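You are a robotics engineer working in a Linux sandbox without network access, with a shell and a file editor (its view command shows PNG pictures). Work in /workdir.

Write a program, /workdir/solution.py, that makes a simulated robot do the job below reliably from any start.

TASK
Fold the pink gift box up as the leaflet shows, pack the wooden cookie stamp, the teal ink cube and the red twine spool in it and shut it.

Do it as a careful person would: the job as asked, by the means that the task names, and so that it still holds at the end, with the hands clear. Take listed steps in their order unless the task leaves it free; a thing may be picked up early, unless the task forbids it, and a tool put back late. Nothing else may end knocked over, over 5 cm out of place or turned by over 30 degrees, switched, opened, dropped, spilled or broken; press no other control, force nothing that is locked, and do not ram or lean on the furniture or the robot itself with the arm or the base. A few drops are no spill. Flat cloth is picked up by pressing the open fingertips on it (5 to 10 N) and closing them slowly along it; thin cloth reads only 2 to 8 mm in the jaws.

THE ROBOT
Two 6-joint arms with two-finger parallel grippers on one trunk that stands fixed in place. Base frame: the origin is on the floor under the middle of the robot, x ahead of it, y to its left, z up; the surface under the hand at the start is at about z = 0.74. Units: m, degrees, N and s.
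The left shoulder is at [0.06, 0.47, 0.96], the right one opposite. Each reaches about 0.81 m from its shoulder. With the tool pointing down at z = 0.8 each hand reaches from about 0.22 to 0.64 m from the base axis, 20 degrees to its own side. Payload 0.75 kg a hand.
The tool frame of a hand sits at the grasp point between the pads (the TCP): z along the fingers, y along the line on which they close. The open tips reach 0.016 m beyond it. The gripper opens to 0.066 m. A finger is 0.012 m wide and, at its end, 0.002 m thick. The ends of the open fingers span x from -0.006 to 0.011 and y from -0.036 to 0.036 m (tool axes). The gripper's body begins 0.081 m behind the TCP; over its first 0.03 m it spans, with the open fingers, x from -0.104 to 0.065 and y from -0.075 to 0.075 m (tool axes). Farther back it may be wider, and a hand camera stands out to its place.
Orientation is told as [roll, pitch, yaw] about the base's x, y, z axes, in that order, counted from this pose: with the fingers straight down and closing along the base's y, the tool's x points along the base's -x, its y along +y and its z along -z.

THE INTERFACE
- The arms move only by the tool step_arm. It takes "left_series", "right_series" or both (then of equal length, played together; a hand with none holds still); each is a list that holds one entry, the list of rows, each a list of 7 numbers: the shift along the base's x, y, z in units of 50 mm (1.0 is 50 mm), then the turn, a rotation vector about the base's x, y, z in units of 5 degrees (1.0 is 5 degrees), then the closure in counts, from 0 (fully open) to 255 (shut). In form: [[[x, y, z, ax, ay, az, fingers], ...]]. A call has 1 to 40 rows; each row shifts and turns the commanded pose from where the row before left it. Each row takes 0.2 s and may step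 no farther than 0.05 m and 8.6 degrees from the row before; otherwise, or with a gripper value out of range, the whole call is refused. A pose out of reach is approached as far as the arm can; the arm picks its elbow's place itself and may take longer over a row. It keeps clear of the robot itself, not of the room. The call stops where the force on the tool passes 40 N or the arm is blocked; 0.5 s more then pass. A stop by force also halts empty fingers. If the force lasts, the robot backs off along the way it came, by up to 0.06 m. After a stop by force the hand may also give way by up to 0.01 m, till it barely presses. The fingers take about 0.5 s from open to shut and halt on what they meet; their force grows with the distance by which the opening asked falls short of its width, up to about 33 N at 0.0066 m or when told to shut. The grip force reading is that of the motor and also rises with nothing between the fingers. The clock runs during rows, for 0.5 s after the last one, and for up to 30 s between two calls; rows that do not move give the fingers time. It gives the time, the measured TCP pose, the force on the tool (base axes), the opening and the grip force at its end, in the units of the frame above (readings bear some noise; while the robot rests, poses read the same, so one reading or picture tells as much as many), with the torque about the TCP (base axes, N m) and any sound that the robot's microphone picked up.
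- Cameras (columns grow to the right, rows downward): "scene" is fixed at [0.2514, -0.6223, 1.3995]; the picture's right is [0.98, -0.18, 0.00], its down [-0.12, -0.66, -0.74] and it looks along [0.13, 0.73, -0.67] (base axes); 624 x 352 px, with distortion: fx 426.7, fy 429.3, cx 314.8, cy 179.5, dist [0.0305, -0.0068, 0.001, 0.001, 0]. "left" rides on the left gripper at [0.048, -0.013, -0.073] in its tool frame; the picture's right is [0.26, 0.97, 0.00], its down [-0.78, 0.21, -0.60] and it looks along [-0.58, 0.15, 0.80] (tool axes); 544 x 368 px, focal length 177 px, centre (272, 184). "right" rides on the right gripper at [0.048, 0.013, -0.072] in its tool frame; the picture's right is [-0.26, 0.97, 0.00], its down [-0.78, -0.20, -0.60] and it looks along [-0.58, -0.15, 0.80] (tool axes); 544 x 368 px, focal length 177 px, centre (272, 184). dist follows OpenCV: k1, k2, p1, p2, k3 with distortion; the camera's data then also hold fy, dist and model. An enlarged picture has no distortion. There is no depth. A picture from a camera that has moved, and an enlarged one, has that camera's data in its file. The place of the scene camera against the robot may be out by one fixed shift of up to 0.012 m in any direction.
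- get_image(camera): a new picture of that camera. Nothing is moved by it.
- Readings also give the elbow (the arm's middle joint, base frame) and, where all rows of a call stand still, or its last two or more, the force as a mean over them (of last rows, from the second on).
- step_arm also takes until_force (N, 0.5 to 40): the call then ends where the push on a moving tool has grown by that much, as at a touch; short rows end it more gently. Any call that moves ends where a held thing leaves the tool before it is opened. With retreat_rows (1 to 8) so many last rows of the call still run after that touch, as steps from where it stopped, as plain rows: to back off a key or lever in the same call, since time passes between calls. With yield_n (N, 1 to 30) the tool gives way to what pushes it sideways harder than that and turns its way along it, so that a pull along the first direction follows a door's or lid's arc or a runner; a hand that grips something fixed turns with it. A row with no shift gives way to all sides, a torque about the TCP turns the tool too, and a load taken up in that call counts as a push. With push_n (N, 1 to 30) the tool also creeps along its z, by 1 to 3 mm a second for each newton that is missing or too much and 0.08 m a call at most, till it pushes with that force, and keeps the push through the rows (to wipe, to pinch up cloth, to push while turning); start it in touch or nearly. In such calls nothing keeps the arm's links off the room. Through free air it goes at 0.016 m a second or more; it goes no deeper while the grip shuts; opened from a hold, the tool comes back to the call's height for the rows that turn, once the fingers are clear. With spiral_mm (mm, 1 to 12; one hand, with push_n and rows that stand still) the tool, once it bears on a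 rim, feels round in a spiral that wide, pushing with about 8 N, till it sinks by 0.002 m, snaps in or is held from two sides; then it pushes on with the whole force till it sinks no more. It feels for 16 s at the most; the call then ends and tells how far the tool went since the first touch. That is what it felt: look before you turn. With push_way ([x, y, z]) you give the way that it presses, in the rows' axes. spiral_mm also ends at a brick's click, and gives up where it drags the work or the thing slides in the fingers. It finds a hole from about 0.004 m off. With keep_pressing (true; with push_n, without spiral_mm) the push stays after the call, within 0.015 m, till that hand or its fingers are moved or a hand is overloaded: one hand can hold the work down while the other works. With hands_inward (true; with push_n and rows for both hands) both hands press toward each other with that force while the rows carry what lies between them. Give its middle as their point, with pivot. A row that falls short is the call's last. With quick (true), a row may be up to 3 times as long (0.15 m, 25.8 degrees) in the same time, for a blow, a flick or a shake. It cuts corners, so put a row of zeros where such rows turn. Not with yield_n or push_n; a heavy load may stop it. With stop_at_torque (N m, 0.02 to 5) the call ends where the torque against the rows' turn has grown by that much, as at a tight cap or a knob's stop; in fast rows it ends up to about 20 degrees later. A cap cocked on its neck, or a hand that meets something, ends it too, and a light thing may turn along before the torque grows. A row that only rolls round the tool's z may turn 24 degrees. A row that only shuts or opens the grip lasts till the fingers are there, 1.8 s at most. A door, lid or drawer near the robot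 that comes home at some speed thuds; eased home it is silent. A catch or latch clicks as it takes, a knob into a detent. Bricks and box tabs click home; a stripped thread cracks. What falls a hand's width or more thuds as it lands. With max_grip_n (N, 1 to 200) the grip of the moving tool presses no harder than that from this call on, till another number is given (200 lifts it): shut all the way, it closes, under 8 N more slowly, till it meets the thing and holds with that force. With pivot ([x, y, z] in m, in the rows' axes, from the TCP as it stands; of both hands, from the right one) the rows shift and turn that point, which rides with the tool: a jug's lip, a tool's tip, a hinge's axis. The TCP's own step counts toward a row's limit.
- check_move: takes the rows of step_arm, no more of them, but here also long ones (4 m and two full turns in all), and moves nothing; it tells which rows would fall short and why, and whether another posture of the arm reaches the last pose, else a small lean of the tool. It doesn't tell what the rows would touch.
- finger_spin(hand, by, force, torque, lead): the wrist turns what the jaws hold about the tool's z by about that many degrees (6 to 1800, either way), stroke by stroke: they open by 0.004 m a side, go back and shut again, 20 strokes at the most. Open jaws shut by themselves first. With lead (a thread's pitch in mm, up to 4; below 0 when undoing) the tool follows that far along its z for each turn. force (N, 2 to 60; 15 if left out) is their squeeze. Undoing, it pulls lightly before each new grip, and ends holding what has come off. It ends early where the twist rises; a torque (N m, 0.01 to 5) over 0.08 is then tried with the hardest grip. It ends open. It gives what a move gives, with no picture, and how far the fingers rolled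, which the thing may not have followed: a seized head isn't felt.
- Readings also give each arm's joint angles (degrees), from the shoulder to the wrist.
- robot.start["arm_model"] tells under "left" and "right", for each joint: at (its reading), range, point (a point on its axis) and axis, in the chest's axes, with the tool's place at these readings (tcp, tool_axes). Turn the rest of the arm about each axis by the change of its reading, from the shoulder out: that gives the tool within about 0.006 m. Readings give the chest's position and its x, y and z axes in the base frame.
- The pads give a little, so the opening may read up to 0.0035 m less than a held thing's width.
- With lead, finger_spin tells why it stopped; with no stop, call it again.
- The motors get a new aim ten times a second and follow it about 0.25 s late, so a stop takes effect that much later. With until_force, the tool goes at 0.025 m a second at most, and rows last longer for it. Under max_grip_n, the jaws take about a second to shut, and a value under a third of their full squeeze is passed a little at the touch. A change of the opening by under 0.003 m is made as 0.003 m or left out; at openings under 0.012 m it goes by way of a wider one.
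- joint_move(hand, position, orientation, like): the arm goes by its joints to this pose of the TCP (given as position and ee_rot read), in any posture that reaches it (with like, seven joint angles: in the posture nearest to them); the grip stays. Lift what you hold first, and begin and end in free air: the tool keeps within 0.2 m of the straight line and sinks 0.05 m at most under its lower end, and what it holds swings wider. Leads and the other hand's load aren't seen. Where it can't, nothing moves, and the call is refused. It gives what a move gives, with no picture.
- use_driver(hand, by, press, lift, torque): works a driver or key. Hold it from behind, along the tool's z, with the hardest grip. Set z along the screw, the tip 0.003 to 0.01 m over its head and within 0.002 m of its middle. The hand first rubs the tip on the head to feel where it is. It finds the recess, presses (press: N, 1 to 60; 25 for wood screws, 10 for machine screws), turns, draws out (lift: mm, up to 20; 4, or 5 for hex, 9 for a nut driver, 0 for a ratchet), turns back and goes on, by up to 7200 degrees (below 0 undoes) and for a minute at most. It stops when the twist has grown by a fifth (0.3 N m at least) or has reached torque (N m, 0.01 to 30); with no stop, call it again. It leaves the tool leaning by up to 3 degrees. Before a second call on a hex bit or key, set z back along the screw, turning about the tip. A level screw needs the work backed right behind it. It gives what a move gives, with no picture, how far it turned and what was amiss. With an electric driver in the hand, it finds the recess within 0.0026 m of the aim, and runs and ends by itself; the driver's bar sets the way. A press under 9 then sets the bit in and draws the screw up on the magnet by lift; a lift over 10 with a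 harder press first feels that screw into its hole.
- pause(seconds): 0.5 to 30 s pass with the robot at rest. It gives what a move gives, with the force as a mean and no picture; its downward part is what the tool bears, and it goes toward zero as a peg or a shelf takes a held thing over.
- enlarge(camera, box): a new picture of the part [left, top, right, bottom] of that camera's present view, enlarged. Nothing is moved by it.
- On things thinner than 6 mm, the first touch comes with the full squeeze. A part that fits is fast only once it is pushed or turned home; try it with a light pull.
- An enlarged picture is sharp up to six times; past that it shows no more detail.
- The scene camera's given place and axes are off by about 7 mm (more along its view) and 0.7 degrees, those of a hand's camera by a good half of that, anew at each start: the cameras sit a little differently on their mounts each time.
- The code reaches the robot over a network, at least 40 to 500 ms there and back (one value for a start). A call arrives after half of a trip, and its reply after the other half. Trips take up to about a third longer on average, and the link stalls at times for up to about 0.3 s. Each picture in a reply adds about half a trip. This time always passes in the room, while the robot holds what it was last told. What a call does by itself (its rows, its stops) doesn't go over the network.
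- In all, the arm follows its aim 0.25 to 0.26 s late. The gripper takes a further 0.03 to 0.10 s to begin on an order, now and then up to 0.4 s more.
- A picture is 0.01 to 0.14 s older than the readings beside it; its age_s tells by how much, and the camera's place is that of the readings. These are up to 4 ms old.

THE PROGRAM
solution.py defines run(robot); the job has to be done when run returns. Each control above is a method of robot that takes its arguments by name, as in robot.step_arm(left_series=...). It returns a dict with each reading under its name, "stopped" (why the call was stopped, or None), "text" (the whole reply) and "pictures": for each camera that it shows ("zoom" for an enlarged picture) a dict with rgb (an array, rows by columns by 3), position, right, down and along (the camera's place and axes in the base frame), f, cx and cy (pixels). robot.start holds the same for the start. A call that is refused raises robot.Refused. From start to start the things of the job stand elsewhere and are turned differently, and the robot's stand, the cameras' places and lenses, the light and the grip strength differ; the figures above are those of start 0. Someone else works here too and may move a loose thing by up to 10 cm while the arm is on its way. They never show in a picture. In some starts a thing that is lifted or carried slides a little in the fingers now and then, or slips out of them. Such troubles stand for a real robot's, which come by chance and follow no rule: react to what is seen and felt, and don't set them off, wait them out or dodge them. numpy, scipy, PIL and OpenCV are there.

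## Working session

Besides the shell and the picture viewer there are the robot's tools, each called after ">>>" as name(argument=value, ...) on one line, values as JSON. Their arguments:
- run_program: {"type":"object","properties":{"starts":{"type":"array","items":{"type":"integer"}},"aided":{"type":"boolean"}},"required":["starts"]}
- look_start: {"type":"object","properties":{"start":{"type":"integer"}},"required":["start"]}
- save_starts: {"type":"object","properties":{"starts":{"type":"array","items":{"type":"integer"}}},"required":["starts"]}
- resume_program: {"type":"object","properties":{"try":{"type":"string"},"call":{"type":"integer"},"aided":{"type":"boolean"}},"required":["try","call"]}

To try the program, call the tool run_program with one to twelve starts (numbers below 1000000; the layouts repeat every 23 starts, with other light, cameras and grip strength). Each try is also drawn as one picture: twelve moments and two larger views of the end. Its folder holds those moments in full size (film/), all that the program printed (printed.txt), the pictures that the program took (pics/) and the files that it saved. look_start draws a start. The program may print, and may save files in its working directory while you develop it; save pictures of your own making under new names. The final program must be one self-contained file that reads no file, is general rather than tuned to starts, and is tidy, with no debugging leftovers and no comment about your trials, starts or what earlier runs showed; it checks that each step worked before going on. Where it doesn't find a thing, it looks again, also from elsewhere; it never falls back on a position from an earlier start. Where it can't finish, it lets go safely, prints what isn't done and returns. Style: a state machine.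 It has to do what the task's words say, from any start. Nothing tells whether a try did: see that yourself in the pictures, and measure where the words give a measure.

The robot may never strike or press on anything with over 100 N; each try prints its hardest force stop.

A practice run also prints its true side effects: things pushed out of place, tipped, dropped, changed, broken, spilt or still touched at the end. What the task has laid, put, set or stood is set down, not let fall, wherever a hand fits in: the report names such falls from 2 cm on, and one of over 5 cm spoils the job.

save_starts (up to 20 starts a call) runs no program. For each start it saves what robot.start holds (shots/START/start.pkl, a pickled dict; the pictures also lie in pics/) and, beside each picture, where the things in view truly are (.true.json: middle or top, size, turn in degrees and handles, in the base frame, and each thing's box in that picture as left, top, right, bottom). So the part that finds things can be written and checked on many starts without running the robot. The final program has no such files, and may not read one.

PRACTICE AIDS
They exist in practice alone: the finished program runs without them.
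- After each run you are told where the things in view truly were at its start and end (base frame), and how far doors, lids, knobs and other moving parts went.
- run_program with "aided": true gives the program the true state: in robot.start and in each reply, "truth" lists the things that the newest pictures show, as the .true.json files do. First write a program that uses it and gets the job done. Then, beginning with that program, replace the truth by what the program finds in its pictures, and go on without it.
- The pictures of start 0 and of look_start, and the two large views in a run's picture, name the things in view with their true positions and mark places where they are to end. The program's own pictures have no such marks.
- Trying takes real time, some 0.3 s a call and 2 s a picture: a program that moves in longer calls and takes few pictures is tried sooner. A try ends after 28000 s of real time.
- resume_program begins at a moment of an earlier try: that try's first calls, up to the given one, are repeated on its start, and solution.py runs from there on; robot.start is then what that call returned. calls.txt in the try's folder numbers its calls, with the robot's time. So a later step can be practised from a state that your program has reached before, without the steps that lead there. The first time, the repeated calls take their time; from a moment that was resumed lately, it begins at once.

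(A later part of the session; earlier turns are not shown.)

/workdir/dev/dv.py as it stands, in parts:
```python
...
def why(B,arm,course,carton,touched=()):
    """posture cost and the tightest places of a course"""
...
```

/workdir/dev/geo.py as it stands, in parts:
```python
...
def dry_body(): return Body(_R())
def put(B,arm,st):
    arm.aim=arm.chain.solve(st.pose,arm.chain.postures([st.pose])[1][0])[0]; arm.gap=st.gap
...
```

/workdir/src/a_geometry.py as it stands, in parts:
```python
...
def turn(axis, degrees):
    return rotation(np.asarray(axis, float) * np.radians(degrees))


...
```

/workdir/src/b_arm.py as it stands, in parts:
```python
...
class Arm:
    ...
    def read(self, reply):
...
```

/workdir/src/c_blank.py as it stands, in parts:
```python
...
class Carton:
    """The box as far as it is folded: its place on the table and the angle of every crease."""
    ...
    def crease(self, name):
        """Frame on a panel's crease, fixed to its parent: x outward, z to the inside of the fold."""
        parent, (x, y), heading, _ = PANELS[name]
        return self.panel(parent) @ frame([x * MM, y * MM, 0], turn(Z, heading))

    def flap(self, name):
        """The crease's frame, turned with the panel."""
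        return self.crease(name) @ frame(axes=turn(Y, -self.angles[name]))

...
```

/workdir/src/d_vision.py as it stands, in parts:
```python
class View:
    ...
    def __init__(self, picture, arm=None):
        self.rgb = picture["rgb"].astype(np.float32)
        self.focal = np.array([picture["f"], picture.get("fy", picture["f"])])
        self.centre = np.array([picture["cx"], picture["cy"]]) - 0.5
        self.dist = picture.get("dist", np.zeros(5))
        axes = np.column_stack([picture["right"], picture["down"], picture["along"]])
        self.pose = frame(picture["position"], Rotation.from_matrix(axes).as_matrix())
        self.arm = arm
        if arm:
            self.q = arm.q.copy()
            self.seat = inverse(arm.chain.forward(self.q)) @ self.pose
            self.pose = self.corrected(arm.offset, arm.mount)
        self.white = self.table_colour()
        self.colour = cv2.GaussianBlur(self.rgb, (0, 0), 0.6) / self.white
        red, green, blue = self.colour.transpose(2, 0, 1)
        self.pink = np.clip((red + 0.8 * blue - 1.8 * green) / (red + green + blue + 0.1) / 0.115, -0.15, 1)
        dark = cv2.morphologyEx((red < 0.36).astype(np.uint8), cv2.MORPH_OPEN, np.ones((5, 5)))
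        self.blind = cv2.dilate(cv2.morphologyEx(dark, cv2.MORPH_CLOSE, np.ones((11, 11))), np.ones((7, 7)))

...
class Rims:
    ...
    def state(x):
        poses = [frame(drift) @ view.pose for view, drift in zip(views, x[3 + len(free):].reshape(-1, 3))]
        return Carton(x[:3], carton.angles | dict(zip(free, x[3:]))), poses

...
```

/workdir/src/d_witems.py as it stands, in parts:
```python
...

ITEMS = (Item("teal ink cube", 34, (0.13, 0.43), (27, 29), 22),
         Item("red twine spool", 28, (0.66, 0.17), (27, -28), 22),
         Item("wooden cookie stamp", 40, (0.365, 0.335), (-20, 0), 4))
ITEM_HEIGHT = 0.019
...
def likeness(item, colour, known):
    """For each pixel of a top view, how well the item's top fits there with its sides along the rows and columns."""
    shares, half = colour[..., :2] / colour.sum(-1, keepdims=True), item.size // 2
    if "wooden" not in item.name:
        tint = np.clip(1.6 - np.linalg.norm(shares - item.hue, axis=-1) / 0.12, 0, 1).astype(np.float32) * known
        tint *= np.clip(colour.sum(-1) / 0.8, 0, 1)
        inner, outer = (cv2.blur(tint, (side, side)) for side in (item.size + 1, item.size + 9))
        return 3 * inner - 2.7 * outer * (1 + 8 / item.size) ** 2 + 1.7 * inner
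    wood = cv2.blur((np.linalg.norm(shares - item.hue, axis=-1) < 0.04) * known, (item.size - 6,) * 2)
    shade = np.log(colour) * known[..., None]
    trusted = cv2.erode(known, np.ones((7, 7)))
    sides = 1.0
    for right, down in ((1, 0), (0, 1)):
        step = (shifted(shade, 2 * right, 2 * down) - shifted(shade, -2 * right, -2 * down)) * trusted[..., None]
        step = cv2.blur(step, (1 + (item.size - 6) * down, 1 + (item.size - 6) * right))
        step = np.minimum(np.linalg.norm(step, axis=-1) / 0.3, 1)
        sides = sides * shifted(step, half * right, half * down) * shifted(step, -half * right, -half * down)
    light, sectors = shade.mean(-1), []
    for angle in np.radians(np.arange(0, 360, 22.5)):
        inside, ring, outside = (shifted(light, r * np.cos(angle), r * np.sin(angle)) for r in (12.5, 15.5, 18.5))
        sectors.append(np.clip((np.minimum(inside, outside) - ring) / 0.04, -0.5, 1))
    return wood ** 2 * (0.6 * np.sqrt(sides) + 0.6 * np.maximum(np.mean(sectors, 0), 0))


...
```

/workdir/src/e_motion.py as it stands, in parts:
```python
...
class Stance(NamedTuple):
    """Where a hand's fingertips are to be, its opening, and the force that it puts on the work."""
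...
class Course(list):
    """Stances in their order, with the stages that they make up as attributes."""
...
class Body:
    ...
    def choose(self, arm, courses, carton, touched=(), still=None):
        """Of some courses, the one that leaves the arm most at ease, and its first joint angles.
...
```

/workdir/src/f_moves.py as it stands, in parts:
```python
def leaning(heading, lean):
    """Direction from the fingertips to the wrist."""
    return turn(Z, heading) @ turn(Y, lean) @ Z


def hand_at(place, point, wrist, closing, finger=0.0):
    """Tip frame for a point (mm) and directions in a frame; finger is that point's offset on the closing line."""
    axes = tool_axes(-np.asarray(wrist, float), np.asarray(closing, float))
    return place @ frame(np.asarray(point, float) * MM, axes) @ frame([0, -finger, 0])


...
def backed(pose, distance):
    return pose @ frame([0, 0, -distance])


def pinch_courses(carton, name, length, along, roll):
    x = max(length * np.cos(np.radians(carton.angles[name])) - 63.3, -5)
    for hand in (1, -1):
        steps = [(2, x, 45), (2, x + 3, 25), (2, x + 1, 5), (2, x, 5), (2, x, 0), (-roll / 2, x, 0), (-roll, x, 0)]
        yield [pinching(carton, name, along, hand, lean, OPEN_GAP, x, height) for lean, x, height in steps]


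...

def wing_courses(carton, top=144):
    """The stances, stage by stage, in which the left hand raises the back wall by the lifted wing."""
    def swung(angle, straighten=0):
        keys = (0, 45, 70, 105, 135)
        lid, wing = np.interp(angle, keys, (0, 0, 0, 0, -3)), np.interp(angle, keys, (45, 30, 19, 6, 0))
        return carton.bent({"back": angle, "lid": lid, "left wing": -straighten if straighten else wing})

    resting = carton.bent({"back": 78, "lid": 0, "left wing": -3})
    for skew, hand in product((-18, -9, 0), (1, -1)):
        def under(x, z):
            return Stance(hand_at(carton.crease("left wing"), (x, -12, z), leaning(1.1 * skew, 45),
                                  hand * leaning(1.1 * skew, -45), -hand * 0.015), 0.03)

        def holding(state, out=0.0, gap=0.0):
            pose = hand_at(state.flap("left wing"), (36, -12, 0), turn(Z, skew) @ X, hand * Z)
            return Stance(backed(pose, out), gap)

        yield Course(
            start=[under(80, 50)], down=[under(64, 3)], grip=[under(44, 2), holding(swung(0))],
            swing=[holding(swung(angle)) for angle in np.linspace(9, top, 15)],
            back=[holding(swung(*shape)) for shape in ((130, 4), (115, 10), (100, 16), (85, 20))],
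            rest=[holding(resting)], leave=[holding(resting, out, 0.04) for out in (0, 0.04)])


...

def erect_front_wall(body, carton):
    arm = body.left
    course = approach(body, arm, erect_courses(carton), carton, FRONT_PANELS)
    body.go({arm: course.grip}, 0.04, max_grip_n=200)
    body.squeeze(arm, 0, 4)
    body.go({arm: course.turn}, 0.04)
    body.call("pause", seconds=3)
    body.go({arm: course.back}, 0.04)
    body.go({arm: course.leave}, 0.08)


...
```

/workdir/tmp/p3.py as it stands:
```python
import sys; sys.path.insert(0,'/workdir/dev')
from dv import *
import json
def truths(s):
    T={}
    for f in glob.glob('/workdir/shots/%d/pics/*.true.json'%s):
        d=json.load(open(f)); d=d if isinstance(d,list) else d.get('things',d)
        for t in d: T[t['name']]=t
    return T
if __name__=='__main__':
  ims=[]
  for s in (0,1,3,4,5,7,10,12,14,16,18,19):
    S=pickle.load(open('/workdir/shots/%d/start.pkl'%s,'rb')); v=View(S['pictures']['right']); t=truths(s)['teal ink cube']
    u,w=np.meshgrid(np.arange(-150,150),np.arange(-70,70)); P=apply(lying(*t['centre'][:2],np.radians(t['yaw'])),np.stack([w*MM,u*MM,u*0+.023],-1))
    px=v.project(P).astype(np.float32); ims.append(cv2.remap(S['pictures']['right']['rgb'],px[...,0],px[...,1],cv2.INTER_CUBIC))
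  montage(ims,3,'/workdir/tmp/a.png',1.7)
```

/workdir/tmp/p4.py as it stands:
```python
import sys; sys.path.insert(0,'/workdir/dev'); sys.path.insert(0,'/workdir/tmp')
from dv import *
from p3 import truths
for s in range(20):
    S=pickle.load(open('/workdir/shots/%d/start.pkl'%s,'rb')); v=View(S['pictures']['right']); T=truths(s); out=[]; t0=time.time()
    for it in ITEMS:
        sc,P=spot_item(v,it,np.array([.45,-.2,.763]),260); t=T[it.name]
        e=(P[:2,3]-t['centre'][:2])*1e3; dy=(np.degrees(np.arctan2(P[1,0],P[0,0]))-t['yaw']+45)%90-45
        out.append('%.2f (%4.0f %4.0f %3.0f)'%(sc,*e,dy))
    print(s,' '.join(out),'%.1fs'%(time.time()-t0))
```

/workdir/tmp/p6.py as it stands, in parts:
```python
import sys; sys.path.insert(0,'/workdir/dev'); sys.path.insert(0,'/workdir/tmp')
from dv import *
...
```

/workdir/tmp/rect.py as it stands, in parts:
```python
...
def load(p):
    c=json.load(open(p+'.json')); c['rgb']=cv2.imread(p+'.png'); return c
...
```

```bash
cd /workdir && sed -i 's/dark = cv2.morphologyEx((red < 0.36)/dark = cv2.morphologyEx((self.colour.max(-1) < 0.36)/' src/d_vision.py && python3 - <<'E'
import re
p='/workdir/src/d_witems.py'; s=open(p).read()
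s=s.replace('(0.13, 0.43)','(0.19, 0.40)').replace('(0.66, 0.17)','(0.67, 0.175)').replace('(0.365, 0.335)','(0.385, 0.345)')
s=s.replace('''        tint = np.clip(1.6 - np.linalg.norm(shares - item.hue, axis=-1) / 0.12, 0, 1).astype(np.float32) * known
        tint *= np.clip(colour.sum(-1) / 0.8, 0, 1)
        inner, outer = (cv2.blur(tint, (side, side)) for side in (item.size + 1, item.size + 9))
        return 3 * inner - 2.7 * outer * (1 + 8 / item.size) ** 2 + 1.7 * inner
''','''        away = np.linalg.norm(shares - item.hue, axis=-1) / np.linalg.norm(np.subtract(item.hue, 1 / 3))
        tint = (np.clip(2 - 2.5 * away, 0, 1) * np.clip(colour.max(-1) / 0.45, 0, 1) ** 2 * known).astype(np.float32)
        inner, outer = (cv2.boxFilter(tint, -1, (side, side), normalize=False) for side in (item.size + 1, item.size + 9))
        return (inner - 1.5 * (outer - inner)) / (0.8 * item.size ** 2)
''')
s=s.replace("wood = cv2.blur((np.linalg.norm(shares - item.hue, axis=-1) < 0.04) * known","wood = cv2.blur((np.linalg.norm(shares - item.hue, axis=-1) < 0.042) * known")
open(p,'w').write(s)
E
python3 tmp/p4.py
```

```text
0 1.20 (  -2   -6   0) 1.03 (   1   -7  42) 1.10 (  -1   -8   9) 1.5s
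1 1.23 (   0   -1   2) 1.05 (  -2   -3  32) 1.20 (   4   -2  -4) 1.4s
2 1.20 (  -8   -5   0) 1.02 (  -8   -8   6) 1.12 (  -6   -5   3) 1.4s
3 1.15 (  17  -10   4) 0.48 (  19  -17 -23) 0.85 (  15   -8   1) 1.3s
4 1.16 ( -11  -20  -2) 1.03 ( -12  -21  31) 0.99 (  -7  -22  10) 1.5s
5 1.10 (  -6  -10   4) 0.82 (  -5  -11  28) 0.86 (  -2  -11  -2) 1.5s
6 1.07 ( -37  -14  -1) 0.95 ( -29  -14 -37) 0.60 ( -43  -18  -7) 1.4s
7 1.15 (   5  -15   1) 0.76 (   9  -15  31) 0.99 (   7  -15  -2) 1.4s
8 1.13 ( -19   -9   1) 1.02 ( -18   -7  19) 1.17 ( -19  -10   4) 1.4s
9 1.13 ( -20   -3   1) 0.87 ( -14   -5   1) 0.57 ( -17   -4   1) 1.4s
10 1.12 (   9    3  -7) 1.05 (  11    6   5) 1.14 (   9    0   8) 1.3s
11 1.05 (  33   12   6) 1.00 (  42   16  -6) 0.94 (  34    7  -3) 1.4s
12 1.15 (  -1   -8   3) 1.02 (   3  -12  42) 0.80 (  -1   -5   9) 1.4s
13 1.09 (  -4   -1   1) 0.86 (  -3    1   1) 0.60 (   1   -2  -8) 1.4s
14 1.16 (  -9    7  -2) 1.04 (  -5    9  10) 1.03 (  -8    6   1) 1.5s
15 1.14 (  23  -16   1) 1.08 (  22  -20 -20) 1.00 (  31  -14  -2) 1.5s
16 1.18 (  23   -5   0) 1.04 (  21   -4   0) 0.70 (  30   -7   0) 1.4s
17 0.00 (-418 -357 -29) 0.00 (-454 -291 -29) 0.09 (-126 -516   4) 1.4s
18 1.17 (  17  -17  -1) 1.01 (  20  -17 -28) 1.15 (  15  -19   5) 1.4s
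19 1.12 (  19    3  -2) 0.99 (  19    4 -23) 0.63 (  27   -1  -5) 1.3s
```

```bash
cd /workdir && ls runs/038_start16 runs/039_start16; grep -l "drag(" tmp/*.py dev/*.py runs/*/*.py 2>/dev/null; for r in 037 038 039 048 050 057 058 059 060 061 063; do echo == $r; head -c 1500 runs/${r}_start16/printed.txt | cut -c1-170 | head -22; done
```

```text
runs/038_start16:
calls.txt
film
film.png
log.pkl
pics
printed.txt
solution.py
states.pkl

runs/039_start16:
calls.txt
film
film.png
log.pkl
pics
printed.txt
solution.py
states.pkl
runs/016_start16/solution.py
runs/017_start16/solution.py
runs/019_start16/solution.py
runs/037_start16/solution.py
== 037
[45] start  |382 181 -0.8 
[54] slid  |328 230 8.3 
True
[73] pinched Lw=22 |331 234 8.1 
True
[86] back Lw=15 |326 234 9.4 
[99] slid  |392 236 -18.8 
True
[118] pinch F=8 B=59 |392 235 -18.8 
True
[133] pinch F=13 |392 235 -18.9 
[142] front  |392 235 -18.9 
  cost 0.9 right ['lid'] post 0.87 (d0.56 pitch35 slack4) 
[154] ('lid', 0.0018) B=84 lid=5 |389 230 -19.2 
[165] ear B=86 lid=3 Lbe=91 |386 230 -18.2 
  cost 23.1 left ['left front ear'] post 0.06 (d0.39 pitch14 slack36) table/fing46@1:-38 left wing/d405@8:-15 lid/d405@8:-10
  [166] stopped: stopped in row 23 (left hand): the force on the tool passed its limit at 49 N (the readings are from after the stop); the commanded pose is now the me
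Traceback (most recent call last):
== 038
[75] start Lw=22 |331 234 8.1 
  cost 1.1 left ['left wing'] post 0.02 (d0.43 pitch53 slack21) left inner/d405@18:-0 table/d405@18:1 stand/rail@18:10
True
[88] back Lw=9 |328 234 8.7 
  cost 3.7 left ['lid'] post 3.66 (d0.61 pitch64 slack5) 
Traceback (most recent call last):
  File "solution.py", line 10, in run
    carry(B,car,[F])
    ~~~~~^^^^^^^^^^^
  File "/workdir/src/f_moves.py", line 300, in carry
    body.go({arm: course.leave}, 0.1)
    ~~~~~~~^^^^^^^^^^^^^^^^^^^^^^^^^^
  File "/workdir/src/e_motion.py", line 116, in go
    return self.play(self.trace(courses, speed), **options)
                     ~~~~~~~~~~^^^^^^^^^^^^^^^^
  File "/workdir/src/e_motion.py", line 95, in trace
    raise Trouble(f"the {arm.side} hand does not reach {np.round(new.pose[:3, 3], 3)}")
dv.Trouble: the left hand does not reach [0.57 0.12 0.89]
== 039
[90] start Lw=9 |328 234 8.7 
[105] carried B=75 |357 239 -31.0 
  cost 0.9 right ['right outer'] post 0.02 (d0.52 pitch38 slack20) stand/rail@2:1
  [109] REACH row 1: the arm would meet the robot's body; short by 0.009 m and 1.0 degrees)
ri
True
[124] pinch F=9 |359 242 -31.0 
True
[139] pinch F=14 |358 242 -31.0 
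[148] front F=19 B=70 |407 193 -46.9 
== 048
[265] start F=86 B=91 lid=5 Lfe=90 Lbe=92 Lo=90 Lt=98 Li=47 Lw=11 |365 241 -31.5 
[270] turned Li=43 |362 247 -55.9 
0 Lo=89 Lt=98 Li=53 F=86 B=91 |363 247 -56 tip [-14   9  22] lag [-3 -3  0] F [ 3 -5 -2] g42
1 Lo=90 Lt=89 Li=73 F=86 B=91 |363 246 -56 tip [-9  7 21] lag [-5 -5  3] F [-7  9 12] g28
2 Lo=90 Lt=77 Li=92 F=86 B=91 |363 246 -56 tip [-6  8 19] lag [-5 -4 -1] F [-6  7  4] g24
  [274] stopped: stopped in row 1 (left hand): the held thing left the tool; the commanded pose is now the measured one
3 Lo=90 Lt=70 Li=105 F=86 B=91 |363 246 -56 tip [-4  8 19] lag [0 0 0] F [0 2 2] g18
  [275] stopped: stopped in row 2 (left hand): the held thing left the tool; the commanded pose is now the measured one
4 Lo=90 Lt=69 Li=109 F=86 B=91 |365 247 -57 tip [ 0  7 24] lag [0 0 0] F [0 1 0] g15
5 Lo=90 Lt=69 Li=111 F=86 B=91 |367 247 -57 tip [ 1  6 25] lag [-1 -6  4] F [-5  5  3] g9
[]
[279] ('shut', 0.009) Lbe=90 Lt=69 Li=111 |367 247 -56.9 tilt2
0 Lo=90 Lt=69 Li=111 F=86 B=91 |366 248 -57 tip [ 1  7 25] lag [-2 -5  4] F [-1 -1  5] g9
  [281] SOUND heard click, click
1 Lo=90 Lt=80 Li=101 F=86 B=91 |365 248 -56 tip [ 2  8 25] lag [-5 -4  4] F [ 0 -5  4] g12
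['t: 429.6\nleft_position: [0.4325, 0.3061, 0.7822]\nleft_ee_rot: [-15.3, 4.6, 119.8]\nleft_ft_force: [3.3, -4.0, 4.3]\nleft_wrist_torque: [-0.69, 1.87, 0.0']
[287] open F=88 Lt=80 Li=99 |367 247 -56.7 tilt2
== 050
[288] start F=88 B=91 lid=4 Lfe=90 Lbe=90 Lo=90 Lt=80 Li=99 Lw=12 |367 247 -56.6 tilt2
[-0.93  4.71 14.29]
[ 1.38 -0.62  0.96] [ 1.24  0.36 -0.66 -3.43 -1.3   2.02]
[297] free lid=1 Rfe=-33 |365 251 -55.8 
[310] turned  |366 225 171.0 
[321] ('lid', 0.0018, array([ 0.52,  0.95, -0.32])) lid=-2 Lw=8 |367 225 171.2 
[332] ear Rbe=89 |367 224 170.6 tilt1
  cost 0.8 left ['right front ear'] post 0.01 (d0.51 pitch51 slack23) right back ear/fing46@8:1 front/fing64@8:6
[343] ear Lw=9 Rfe=81 |368 223 170.0 
[358] curled Rt=20 |368 225 170.7 
  [373] row 3 (left hand): the held thing left the tool
  [373] SOUND heard click, click
True 2
[383] rolled B=90 Lbe=90 Lo=90 Lt=80 Li=99 Lw=8 Rfe=90 Ro=90 Rt=89 Ri=90 |367 225 170.7 
== 057
[384] start B=90 Lo=90 Lt=80 Li=99 Lw=8 Rfe=90 Ro=90 Rt=89 Ri=90 |367 225 170.6 
[415] tuck F=89 tuck=60 Lfe=90 |376 231 168.9 
[426] ('flat', 0.0065) lid=-2 Rw=172 |380 229 169.0 
[432] free Lw=12 |379 228 168.6 
[445] ('flat', 0.0065) Lw=172 |385 232 170.4 tilt1
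[449] wings lid=1 Rw=104 |379 234 171.7 tilt4
0.3134310673142981
[ 9.65 -3.57 -0.  ]
[462] ('gripped', 0.0493) lid=-1 tuck=115 |386 230 169.6 
[467] R off Lw=108 |386 230 169.6 
0 lid=-1 tuck=115 Lw=107 |386 232 171 tip [ 47  -2 149] lag [0 0 3] F [-2  3  2] g47
1 lid=18 tuck=115 Lw=107 |389 231 171 tip [ 14  -2 139] lag [-6  1  6] F [ 2 -3  6] g46
2 lid=41 tuck=115 Lw=107 |385 234 172 tip [ -8  -4 118] lag [-6  0  7] F [ 4 -2  7] g46
3 lid=66 tuck=115 Lw=107 |375 237 172 tip [-16  -6  86] lag [-1 -2  3] F [ 7 -3  3] g42
4 lid=64 tuck=104 Lw=103 |377 236 171 tip [-21  -6  87] lag [ 0 -2  3] F [-8  3 -1] g62
5 lid=67 tuck=104 Lw=103 |379 235 171 tip [-26  -5  91] lag [-1 -1  4] F [-7  2  2] g66
6 lid=75 tuck=101 Lw=103 |379 235 171 tip [-29  -5  84] lag [-2 -1  4] F [-7  3  0] g66
7 lid=86 tuck=94 Lw=103 |379 235 171 tip [-30  -5  69] lag [-1 -1  4] F [ 8 -3  3] g66
[480] pressed lid=91 tuck=88 Lw=103 |376 237 171.4 
[484] left  |376 237 171.3 
[492] parked F=89 B=91 lid=91 tuck=88 Lo=90 Lt=80 Li=99 Ro=90 Rt=89 Ri=90 |376 237 171.3 
== 058
[75] start Lw=22 |331 234 8.1 
  cost 1.1 left ['left wing'] post 0.02 (d0.43 pitch53 slack21) left inner/d405@18:-0 table/d405@18:1 stand/rail@18:10
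True
[90] back Lw=-3 |329 234 8.6 
[104] carried B=76 |368 240 -32.0 
[115] ('lid', 0.0018) B=86 lid=3 |369 240 -32.4 
True
[130] pinch F=8 B=87 |369 240 -32.4 
True
[142] pinch F=14 lid=1 |369 241 -32.2 
[150] front B=134 lid=-42 |414 207 -32.7 
== 059
[144] start F=14 B=88 |369 241 -32.2 
-15 post 0.11 (d0.40 pitch11 slack38) tuck/body@6:11
-15 post 0.11 (d0.40 pitch11 slack38) tuck/body@6:11
0 post 0.10 (d0.40 pitch11 slack38) tuck/body@6:11
0 post 0.10 (d0.40 pitch11 slack38) tuck/body@6:11
15 post 0.10 (d0.40 pitch12 slack38) tuck/body@6:11
15 post 0.09 (d0.40 pitch12 slack38) tuck/body@6:11
25 post 0.09 (d0.40 pitch12 slack38) other/rail@7:10 tuck/body@6:11
25 post 0.08 (d0.40 pitch12 slack37) other/d405@7:6 tuck/body@6:11
[155] rolled F=42 lid=2 |367 241 -32.2 
0 F=35 B=93 lid=1 |374 238 -33 tip [21 -1 25] lag [ 5 -1 -1] F [-3  0 -4] g52
1 F=34 B=99 lid=-2 |380 235 -33 tip [13 -2 33] lag [ 6 -2 -2] F [-3 -1 -3] g52
2 F=33 B=105 lid=-6 |387 230 -34 tip [ 2 -2 41] lag [ 5 -2 -1] F [-4 -1 -2] g52
3 F=34 B=110 lid=-9 |394 226 -34 tip [-7 -2 46] lag [ 6 -2 -2] F [-2 -1 -2] g52
4 F=36 B=114 lid=-12 |400 222 -34 tip [-17  -2  51] lag [ 7 -2 -1] F [-1 -1 -1] g52
0 F=32 B=118 lid=-16 |405 218 -34 tip [-24  -3  48] lag [ 5 -3 -2] F [-3 -1 -2] g56
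1 F=35 B=121 lid=-20 |409 215 -34 tip [-28  -3  46] lag [ 8 -3 -3] F [10 -2  5] g51
2 F=36 B=127 lid=-28 |417 209 -34 tip [-36  -2  42] lag [ 7 -2 -3] F [ 5 -1  3] g46
3 F=36 B=131 lid=-33 |424 204 -35 tip [-43  -2  37] lag [ 6 -2 -3] F [ 3 -1  4] g42
4 F=37 B=133 lid=-38 |427 201 -35 tip [-47  -3  31] lag [ 7 -3 -2] F [ 2 -2  4] g36
5 F=36 B=134 lid=-40 |431 198 -35 tip [-49  -3  22] lag [ 7 -3 -2] F [ 5 -3  7] g32
6 F=25 B=136 lid=-41 |437 193 -35 tip [-50  -2  12] lag [ 8 -2 -2] F [
== 060
[93] back Lw=-3 |329 234 8.6 
[108] carried B=76 |351 238 -62.0 
  [120] row 1 (left hand): the force on the tool passed its limit at 40 N (the readings are from a
Traceback (most recent call last):
  File "solution.py", line 12, in run
    print(pinch_up(B,car,'front',62.7,-15,roll)); see.expect=car.bent({'front':a}); car=see('pinch',('scene','left'))
          ~~~~~~~~^^^^^^^^^^^^^^^^^^^^^^^^^^^^^
  File "/workdir/src/f_moves.py", line 52, in pinch_up
    body.squeeze(arm, OPEN_GAP, 3)
    ~~~~~~~~~~~~^^^^^^^^^^^^^^^^^^
  File "/workdir/src/e_motion.py", line 242, in squeeze
    return self.play({arm: [(arm.aim, closure(gap), arm.push)] * rows}, **options)
           ~~~~~~~~~^^^^^^^^^^^^^^^^^^^^^^^^^^^^^^^^^^^^^^^^^^^^^^^^^^^^^^^^^^^^^^
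  File "/workdir/src/e_motion.py", line 127, in play
    raise Trouble("a hand was stopped on its way")
dv.Trouble: a hand was stopped on its way
== 061
[111] back B=76 Lw=-3 |351 238 -62.1 
True
[125] pinch F=8 B=74 |354 233 -61.5 
True
[141] pinch F=22 |356 231 -61.9 
[144] near  |356 231 -61.9 
0 F=22 B=73 Lfe=0 |356 231 -62 tip [32 -4 13] lag [ 4 -4  0] F [11  0 11] g30
1 F=40 B=71 Lfe=0 |352 232 -61 tip [27  1 29] lag [-1  1  1] F [-3 -4 -5] g2
[150] ('grip', 0.002) F=40 B=71 |352 232 -61.5 tilt3
0 F=49 B=71 Lfe=0 |353 231 -61 tip [23  0 33] lag [0 0 1] F [ 2  1 -3] g2
1 F=61 B=71 Lfe=0 |354 231 -61 tip [16  0 36] lag [ 0  0 -1] F [ 2  0 -2] g2
2 F=74 B=71 Lfe=0 |354 231 -61 tip [ 9 -1 37] lag [ 1 -1 -2] F [4 2 4] g2
3 F=86 B=71 Lfe=0 |355 231 -62 tip [ 2 -1 37] lag [ 2 -1 -3] F [4 4 3] g2
4 F=99 B=71 Lfe=0 |355 230 -62 tip [-6 -2 34] lag [ 2 -2 -5] F [6 4 3] g2
5 F=111 B=71 Lfe=0 |356 229 -63 tip [-14  -2  31] lag [ 1 -2 -6] F [7 4 4] g2
6 F=86 B=67 Lfe=0 |366 206 -65 tip [-21  -2  27] lag [ 3 -2 -7] F [-7 -4  0] g14
7 F=64 B=66 Lfe=0 |373 187 -67 tip [-30  -2  25] lag [ 3 -2 -7] F [-4 -2 -4] g23
8 F=58 B=66 Lfe=0 |376 181 -67 tip [-38  -1  24] lag [ 3 -1 -5] F [-6 -5 -5] g28
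9 F=56 B=66 Lfe=0 |377 176 -67 tip [-46   0  22] lag [ 2  0 -3] F [-6 -3 -5] g28
10 F=54 B=66 Lfe=0 |378 175 -68 tip [-51   1  17] lag [ 1  1 -2] F [-2 -2  1] g28
11 F=54 B=66 Lfe=0 |378 174 -68 tip [-54   0  13] lag [0 0 0] F [-2 -1  2] g28
[166] top F=54 B=66 |378 174 -67.7 
== 063
[144] back F=22 B=73 |356 231 -61.9 
[157] ('lid', 0.0018) B=71 lid=3 |356 231 -61.5 
0 F=22 B=70 Lfe=0 |356 231 -62 tip [32 -2 17] lag [-1 -2  0] F [2 3 3] g30
1 F=38 B=71 Lfe=0 |355 231 -62 tip [29 -1 33] lag [-2 -1  2] F [-3 -4 -7] g2
[168] ('grip', 0.002) F=38 lid=7 |355 231 -61.8 tilt5
0 F=50 B=70 Lfe=0 |354 232 -62 tip [25 -1 36] lag [ 1 -1  0] F [ 4  2 -2] g2
1 F=62 B=70 Lfe=0 |354 232 -62 tip [19 -1 40] lag [ 2 -1 -1] F [ 4  2 -2] g2
2 F=75 B=69 Lfe=0 |353 233 -62 tip [12 -1 41] lag [ 4 -1 -2] F [9 5 4] g2
3 F=87 B=69 Lfe=0 |354 233 -62 tip [ 5 -2 41] lag [ 5 -2 -3] F [10  6  4] g2
4 F=100 B=68 Lfe=0 |354 233 -62 tip [-3 -2 39] lag [ 7 -2 -4] F [12  6  4] g2
5 F=113 B=68 Lfe=0 |354 234 -62 tip [-10  -2  35] lag [ 8 -2 -6] F [15  5  4] g2
6 F=120 B=67 Lfe=0 |354 234 -62 tip [-18  -2  31] lag [ 7 -2 -7] F [-4 -4 -3] g12
7 F=127 B=68 Lfe=0 |354 234 -62 tip [-26  -2  29] lag [ 9 -2 -5] F [-3 -5 -4] g23
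8 F=136 B=65 Lfe=-1 |353 235 -63 tip [-34  -2  27] lag [10 -2 -5] F [ 0 -4 -1] g27
9 F=140 B=66 Lfe=-5 |354 235 -63 tip [-39  -3  28] lag [13 -3  0] F [ 7 -4 10] g32
10 F=144 B=68 Lfe=-12 |357 232 -64 tip [-44  -5  28] lag [11 -5  7] F [14 -2 28] g32
  [180] row 1 (left hand): the force on the tool passed its limit at 44 N (the readings are from a
Traceback (most recent call last):
```

```bash
cd /workdir && cat dev/stations.py | cut -c1-220; python3 -c "
import pickle,numpy as np
L=pickle.load(open('dev/layouts.pkl','rb')); k=list(L)[0] if isinstance(L,dict) else 0; print(type(L),len(L)); print(str(L[k])[:900])"
```

```text
from geo import *
B=dry_body(); L,Rt=B.left,B.right; D=np.array([1,1,np.pi/180])
B.blocks=[(frame([.4,-.215,.74]),np.array([.25,.2,.024]))]
def park(a): put(B,a,Stance(a.rest_pose,.066))
class Rate:
    def __init__(s,loud): s.out=[]; s.loud=loud
    def __call__(s,tag,arm,courses,car,touched,hold=False):
        c,q=B.choose(arm,courses,car,touched); s.out.append((tag,B.cost))
        if s.loud: print('  ',tag,'%.1f'%B.cost,describe(car,c[-1].pose),why(B,arm,c,car,touched) if B.cost>.3 else '')
        if hold: put(B,arm,c[-1])
        return c
    def __str__(s): return ' '.join('%s:%.1f'%x for x in s.out)
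def atW(P,r):
    car=Carton(P*D); park(L); park(Rt); ALLP=list(PANELS)
    r('flapR',Rt,flap_courses(car,'right'),car,ALLP,True)
    r('pinW',L,pinch_courses(car,'left wing',54.5,-11,40),car,ALLP)
    r('wing',L,wing_courses(car,(.368,.245,-32)*D),car,['lid','left wing','back','tuck'])
def atF(P,r,ears=True):
    car=Carton(P*D,{'back':66}); park(L); park(Rt); ALLP=list(PANELS)
    r('drag',L,drag_courses(car,[]),car,side_panels_of('left')[:3])
    r('flapR',Rt,flap_courses(car,'right'),car,side_panels_of('right')[:3],True)
    r('pinF',L,pinch_courses(car,'front',62.7,0,22),car,ALLP)
    r('hook',L,hook_courses(car.bent({'front':12}),166),car,['front','base'])
    car=car.bent({'front':90,'left front ear':-30,'right front ear':-30}); park(L)
    r('lid',Rt,lid_courses(car,'right'),car,['lid','right wing'],True); Rt.gap=.003; car=car.bent({'back':90})
    for end in('back','front'):
        n=f'left {end} ear'
        if ears: r(end[0]+'e',L,ear_courses(car,'left',end,156),car,[n])
        car=car.bent({n:87})
def side_work(P,r,side,ears=True):
    other='right' if side=='left' else 'left'
    A={'front':89,'back':90,'right front ear':-30,'left front ear':-30}
    if side=='right': A|={'left front ear':90,'left back ear':90,'left outer':90,'left top':90,'left inner':90}
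    car=Carton(P*D,A); park(L)
    r('lid',Rt,lid_courses(car,other),car,['lid',other+' wing'],True); Rt.gap=.003
    for end in('back','front'):
        n=f'{side} {end} ear'
        if ears: r(end[0]+'e',L,ear_courses(car,side,end,156),car,[n])
        car=car.bent({n:87})
    r('curl',L,curl_courses(car,side),car,side_panels_of(side))
    car=car.bent({side+' outer':50,side+' top':23}); r('roll',L,roll_courses(car,side),car,side_panels_of(side))
<class 'dict'> 20
{'pink gift box': {'name': 'pink gift box', 'centre': [0.318, 0.237, 0.741], 'size': [0.186, 0.118, 0.003], 'yaw': -115.0, 'tilt': 0, 'foot_top_z': [0.74, 0.743], 'box': [256, 36, 371, 162]}, 'wooden cookie stamp': {'name': 'wooden cookie stamp', 'centre': [0.461, -0.267, 0.753], 'size': [0.04, 0.04, 0.019], 'yaw': 33.0, 'tilt': 0, 'foot_top_z': [0.744, 0.763], 'box': [0, 89, 46, 120]}, 'pink gift box inside': {'name': 'pink gift box inside', 'top': [0.322, 0.235, 0.743], 'size': [0.142, 0.091], 'yaw': -115.0}, 'teal ink cube': {'name': 'teal ink cube', 'centre': [0.42, -0.204, 0.753], 'size': [0.034, 0.034, 0.018], 'yaw': 33.0, 'tilt': 0, 'foot_top_z': [0.744, 0.762], 'box': [35, 78, 75, 105]}, 'red twine spool': {'name': 'red twine spool', 'centre': [0.378, -0.142, 0.753], 'size': [0.038, 0.038, 0.019], 'yaw': 33.0, 'tilt': 0, 'foot_top_z': [0.744, 0.763], 'box': [72, 63, 108, 91]}, 'n
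```

```bash
cd /workdir && cp -r src tmp/src_ctx9 && python3 - <<'E'
p='/workdir/src/f_moves.py'; s=open(p).read()
a=s.index('def wing_courses'); b=s.index('def erect_front_wall')
s=s[:a]+'''def wing_courses(carton, place, top=144):
    """The left hand grips the lifted wing, slides the blank to a place by it, and there raises the back wall."""
    def swung(angle, straighten=0, place=place):
        keys = (0, 45, 70, 105, 135)
        lid, wing = np.interp(angle, keys, (0, 0, 0, 0, -3)), np.interp(angle, keys, (45, 30, 19, 6, 0))
        return Carton(place, {"back": angle, "lid": lid, "left wing": -straighten if straighten else wing})

    resting = Carton(place, {"back": 78, "left wing": -3})
    for skew, hand in product((-18, -9, 0), (1, -1)):
        def under(x, z):
            return Stance(hand_at(carton.crease("left wing"), (x, -12, z), leaning(1.1 * skew, 45),
                                  hand * leaning(1.1 * skew, -45), -hand * 0.015), 0.03)

        def holding(state, out=0.0, gap=0.0):
            pose = hand_at(state.flap("left wing"), (36, -12, 0), turn(Z, skew) @ X, hand * Z)
            return Stance(backed(pose, out), gap)

        stops = [holding(swung(0, place=stop)) for stop in np.linspace(carton.place, place, 5)]
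        yield Course(
            start=[under(80, 50)], near=[under(64, 3)], grip=[under(44, 2), stops[0]], slide=stops[1:],
            swing=[holding(swung(angle)) for angle in np.linspace(9, top, 15)],
            back=[holding(swung(*shape)) for shape in ((130, 4), (115, 10), (100, 16), (85, 20))],
            rest=[holding(resting)], leave=[holding(resting, out, 0.04) for out in (0, 0.04)])


'''+s[b:]
open(p,'w').write(s)
E
cat > tmp/p7.py <<'E'
import sys; sys.path.insert(0,'/workdir/dev')
from geo import *
B=dry_body(); L,Rt=B.left,B.right; D=np.array([1,1,np.pi/180]); W=(.295,.24,-3)*D
for a in(L,Rt): put(B,a,Stance(a.rest_pose,.066))
for k,T in pickle.load(open('/workdir/dev/layouts.pkl','rb')).items():
    b=T['pink gift box']; P=np.r_[b['centre'][:2],b['yaw']+90]*D; out=[]
    for Q in(P,np.r_[W[:2],P[2]]):
        car=Carton(Q); B.choose(L,pinch_courses(car,'left wing',54.5,-11,40),car,list(PANELS)); c1=B.cost
        c,q=B.choose(L,wing_courses(car,W),car,['left wing','lid','tuck','back'],4); out.append('%.1f %.1f %s'%(c1,B.cost,why(B,L,c,None)[:36]))
    print(k,(P/D*[1e3,1e3,1]).round(),' | '.join(out))
E
python3 tmp/p7.py
```

```text
0 [318. 237. -25.] 0.2 0.5 post 0.48 (d0.56 pitch58 slack9) tab | 0.0 0.1 post 0.11 (d0.54 pitch58 slack14) ta
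1 [297. 128.  -8.] 1.2 0.0 post 0.01 (d0.48 pitch57 slack18) ta | 0.0 0.0 post 0.01 (d0.47 pitch58 slack18) ta
2 [321. 235.  24.] 0.0 0.0 post 0.01 (d0.44 pitch46 slack18) ta | 0.0 0.0 post 0.01 (d0.44 pitch46 slack18) ta
3 [380. 262.   1.] 0.6 0.0 post 0.01 (d0.51 pitch58 slack17) ta | 0.0 0.0 post 0.01 (d0.44 pitch58 slack18) ta
4 [305.  45.   0.] 5.0 0.0 post 0.01 (d0.47 pitch47 slack18) ta | 0.0 0.0 post 0.01 (d0.44 pitch58 slack18) ta
5 [431. 269.   2.] 4.3 0.6 post 0.55 (d0.56 pitch58 slack8) tab | 0.0 0.0 post 0.01 (d0.44 pitch57 slack18) ta
6 [390. 233.  25.] 0.2 0.0 post 0.01 (d0.44 pitch48 slack18) ta | 0.0 0.0 post 0.01 (d0.44 pitch46 slack18) ta
7 [352. 222. -11.] 0.8 0.1 post 0.11 (d0.54 pitch58 slack13) ta | 0.0 0.0 post 0.01 (d0.48 pitch58 slack18) ta
8 [331.  -7.  25.] 4.8 0.0 post 0.01 (d0.44 pitch27 slack18) ta | 0.0 0.0 post 0.01 (d0.44 pitch46 slack18) ta
9 [387. 175.  19.] 1.2 0.0 post 0.01 (d0.44 pitch47 slack18) ta | 0.0 0.0 post 0.01 (d0.44 pitch48 slack18) ta
10 [348. 214.  19.] 0.1 0.0 post 0.01 (d0.44 pitch48 slack18) ta | 0.0 0.0 post 0.01 (d0.44 pitch48 slack18) ta
11 [273. 188.  30.] 0.0 0.0 post 0.02 (d0.47 pitch45 slack23) st | 0.0 0.0 post 0.01 (d0.44 pitch44 slack18) ta
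12 [322. 173.  31.] 0.0 0.0 post 0.01 (d0.44 pitch39 slack18) ta | 0.0 0.0 post 0.01 (d0.44 pitch44 slack18) ta
13 [370. 134.  29.] 0.5 0.0 post 0.01 (d0.44 pitch37 slack18) ta | 0.0 0.0 post 0.01 (d0.44 pitch45 slack18) ta
14 [318. 168. -10.] 0.8 0.0 post 0.01 (d0.50 pitch58 slack18) ta | 0.0 0.0 post 0.01 (d0.48 pitch58 slack18) ta
15 [334. 184. -13.] 1.1 0.1 post 0.05 (d0.53 pitch58 slack15) ta | 0.0 0.0 post 0.01 (d0.49 pitch58 slack18) ta
16 [382. 183.  -1.] 4.2 0.0 post 0.02 (d0.52 pitch58 slack16) ta | 0.0 0.0 post 0.01 (d0.44 pitch58 slack18) ta
17 [363. 222. -22.] 1.5 2.1 post 2.07 (d0.59 pitch58 slack-1) ta | 0.0 0.0 post 0.04 (d0.53 pitch58 slack16) ta
18 [351.  95.  39.] 0.1 0.0 post 0.03 (d0.47 pitch37 slack23) st | 0.0 0.0 post 0.02 (d0.47 pitch46 slack23) st
19 [345. 252.  24.] 0.0 0.0 post 0.01 (d0.44 pitch48 slack18) ta | 0.0 0.0 post 0.01 (d0.44 pitch46 slack18) ta
```

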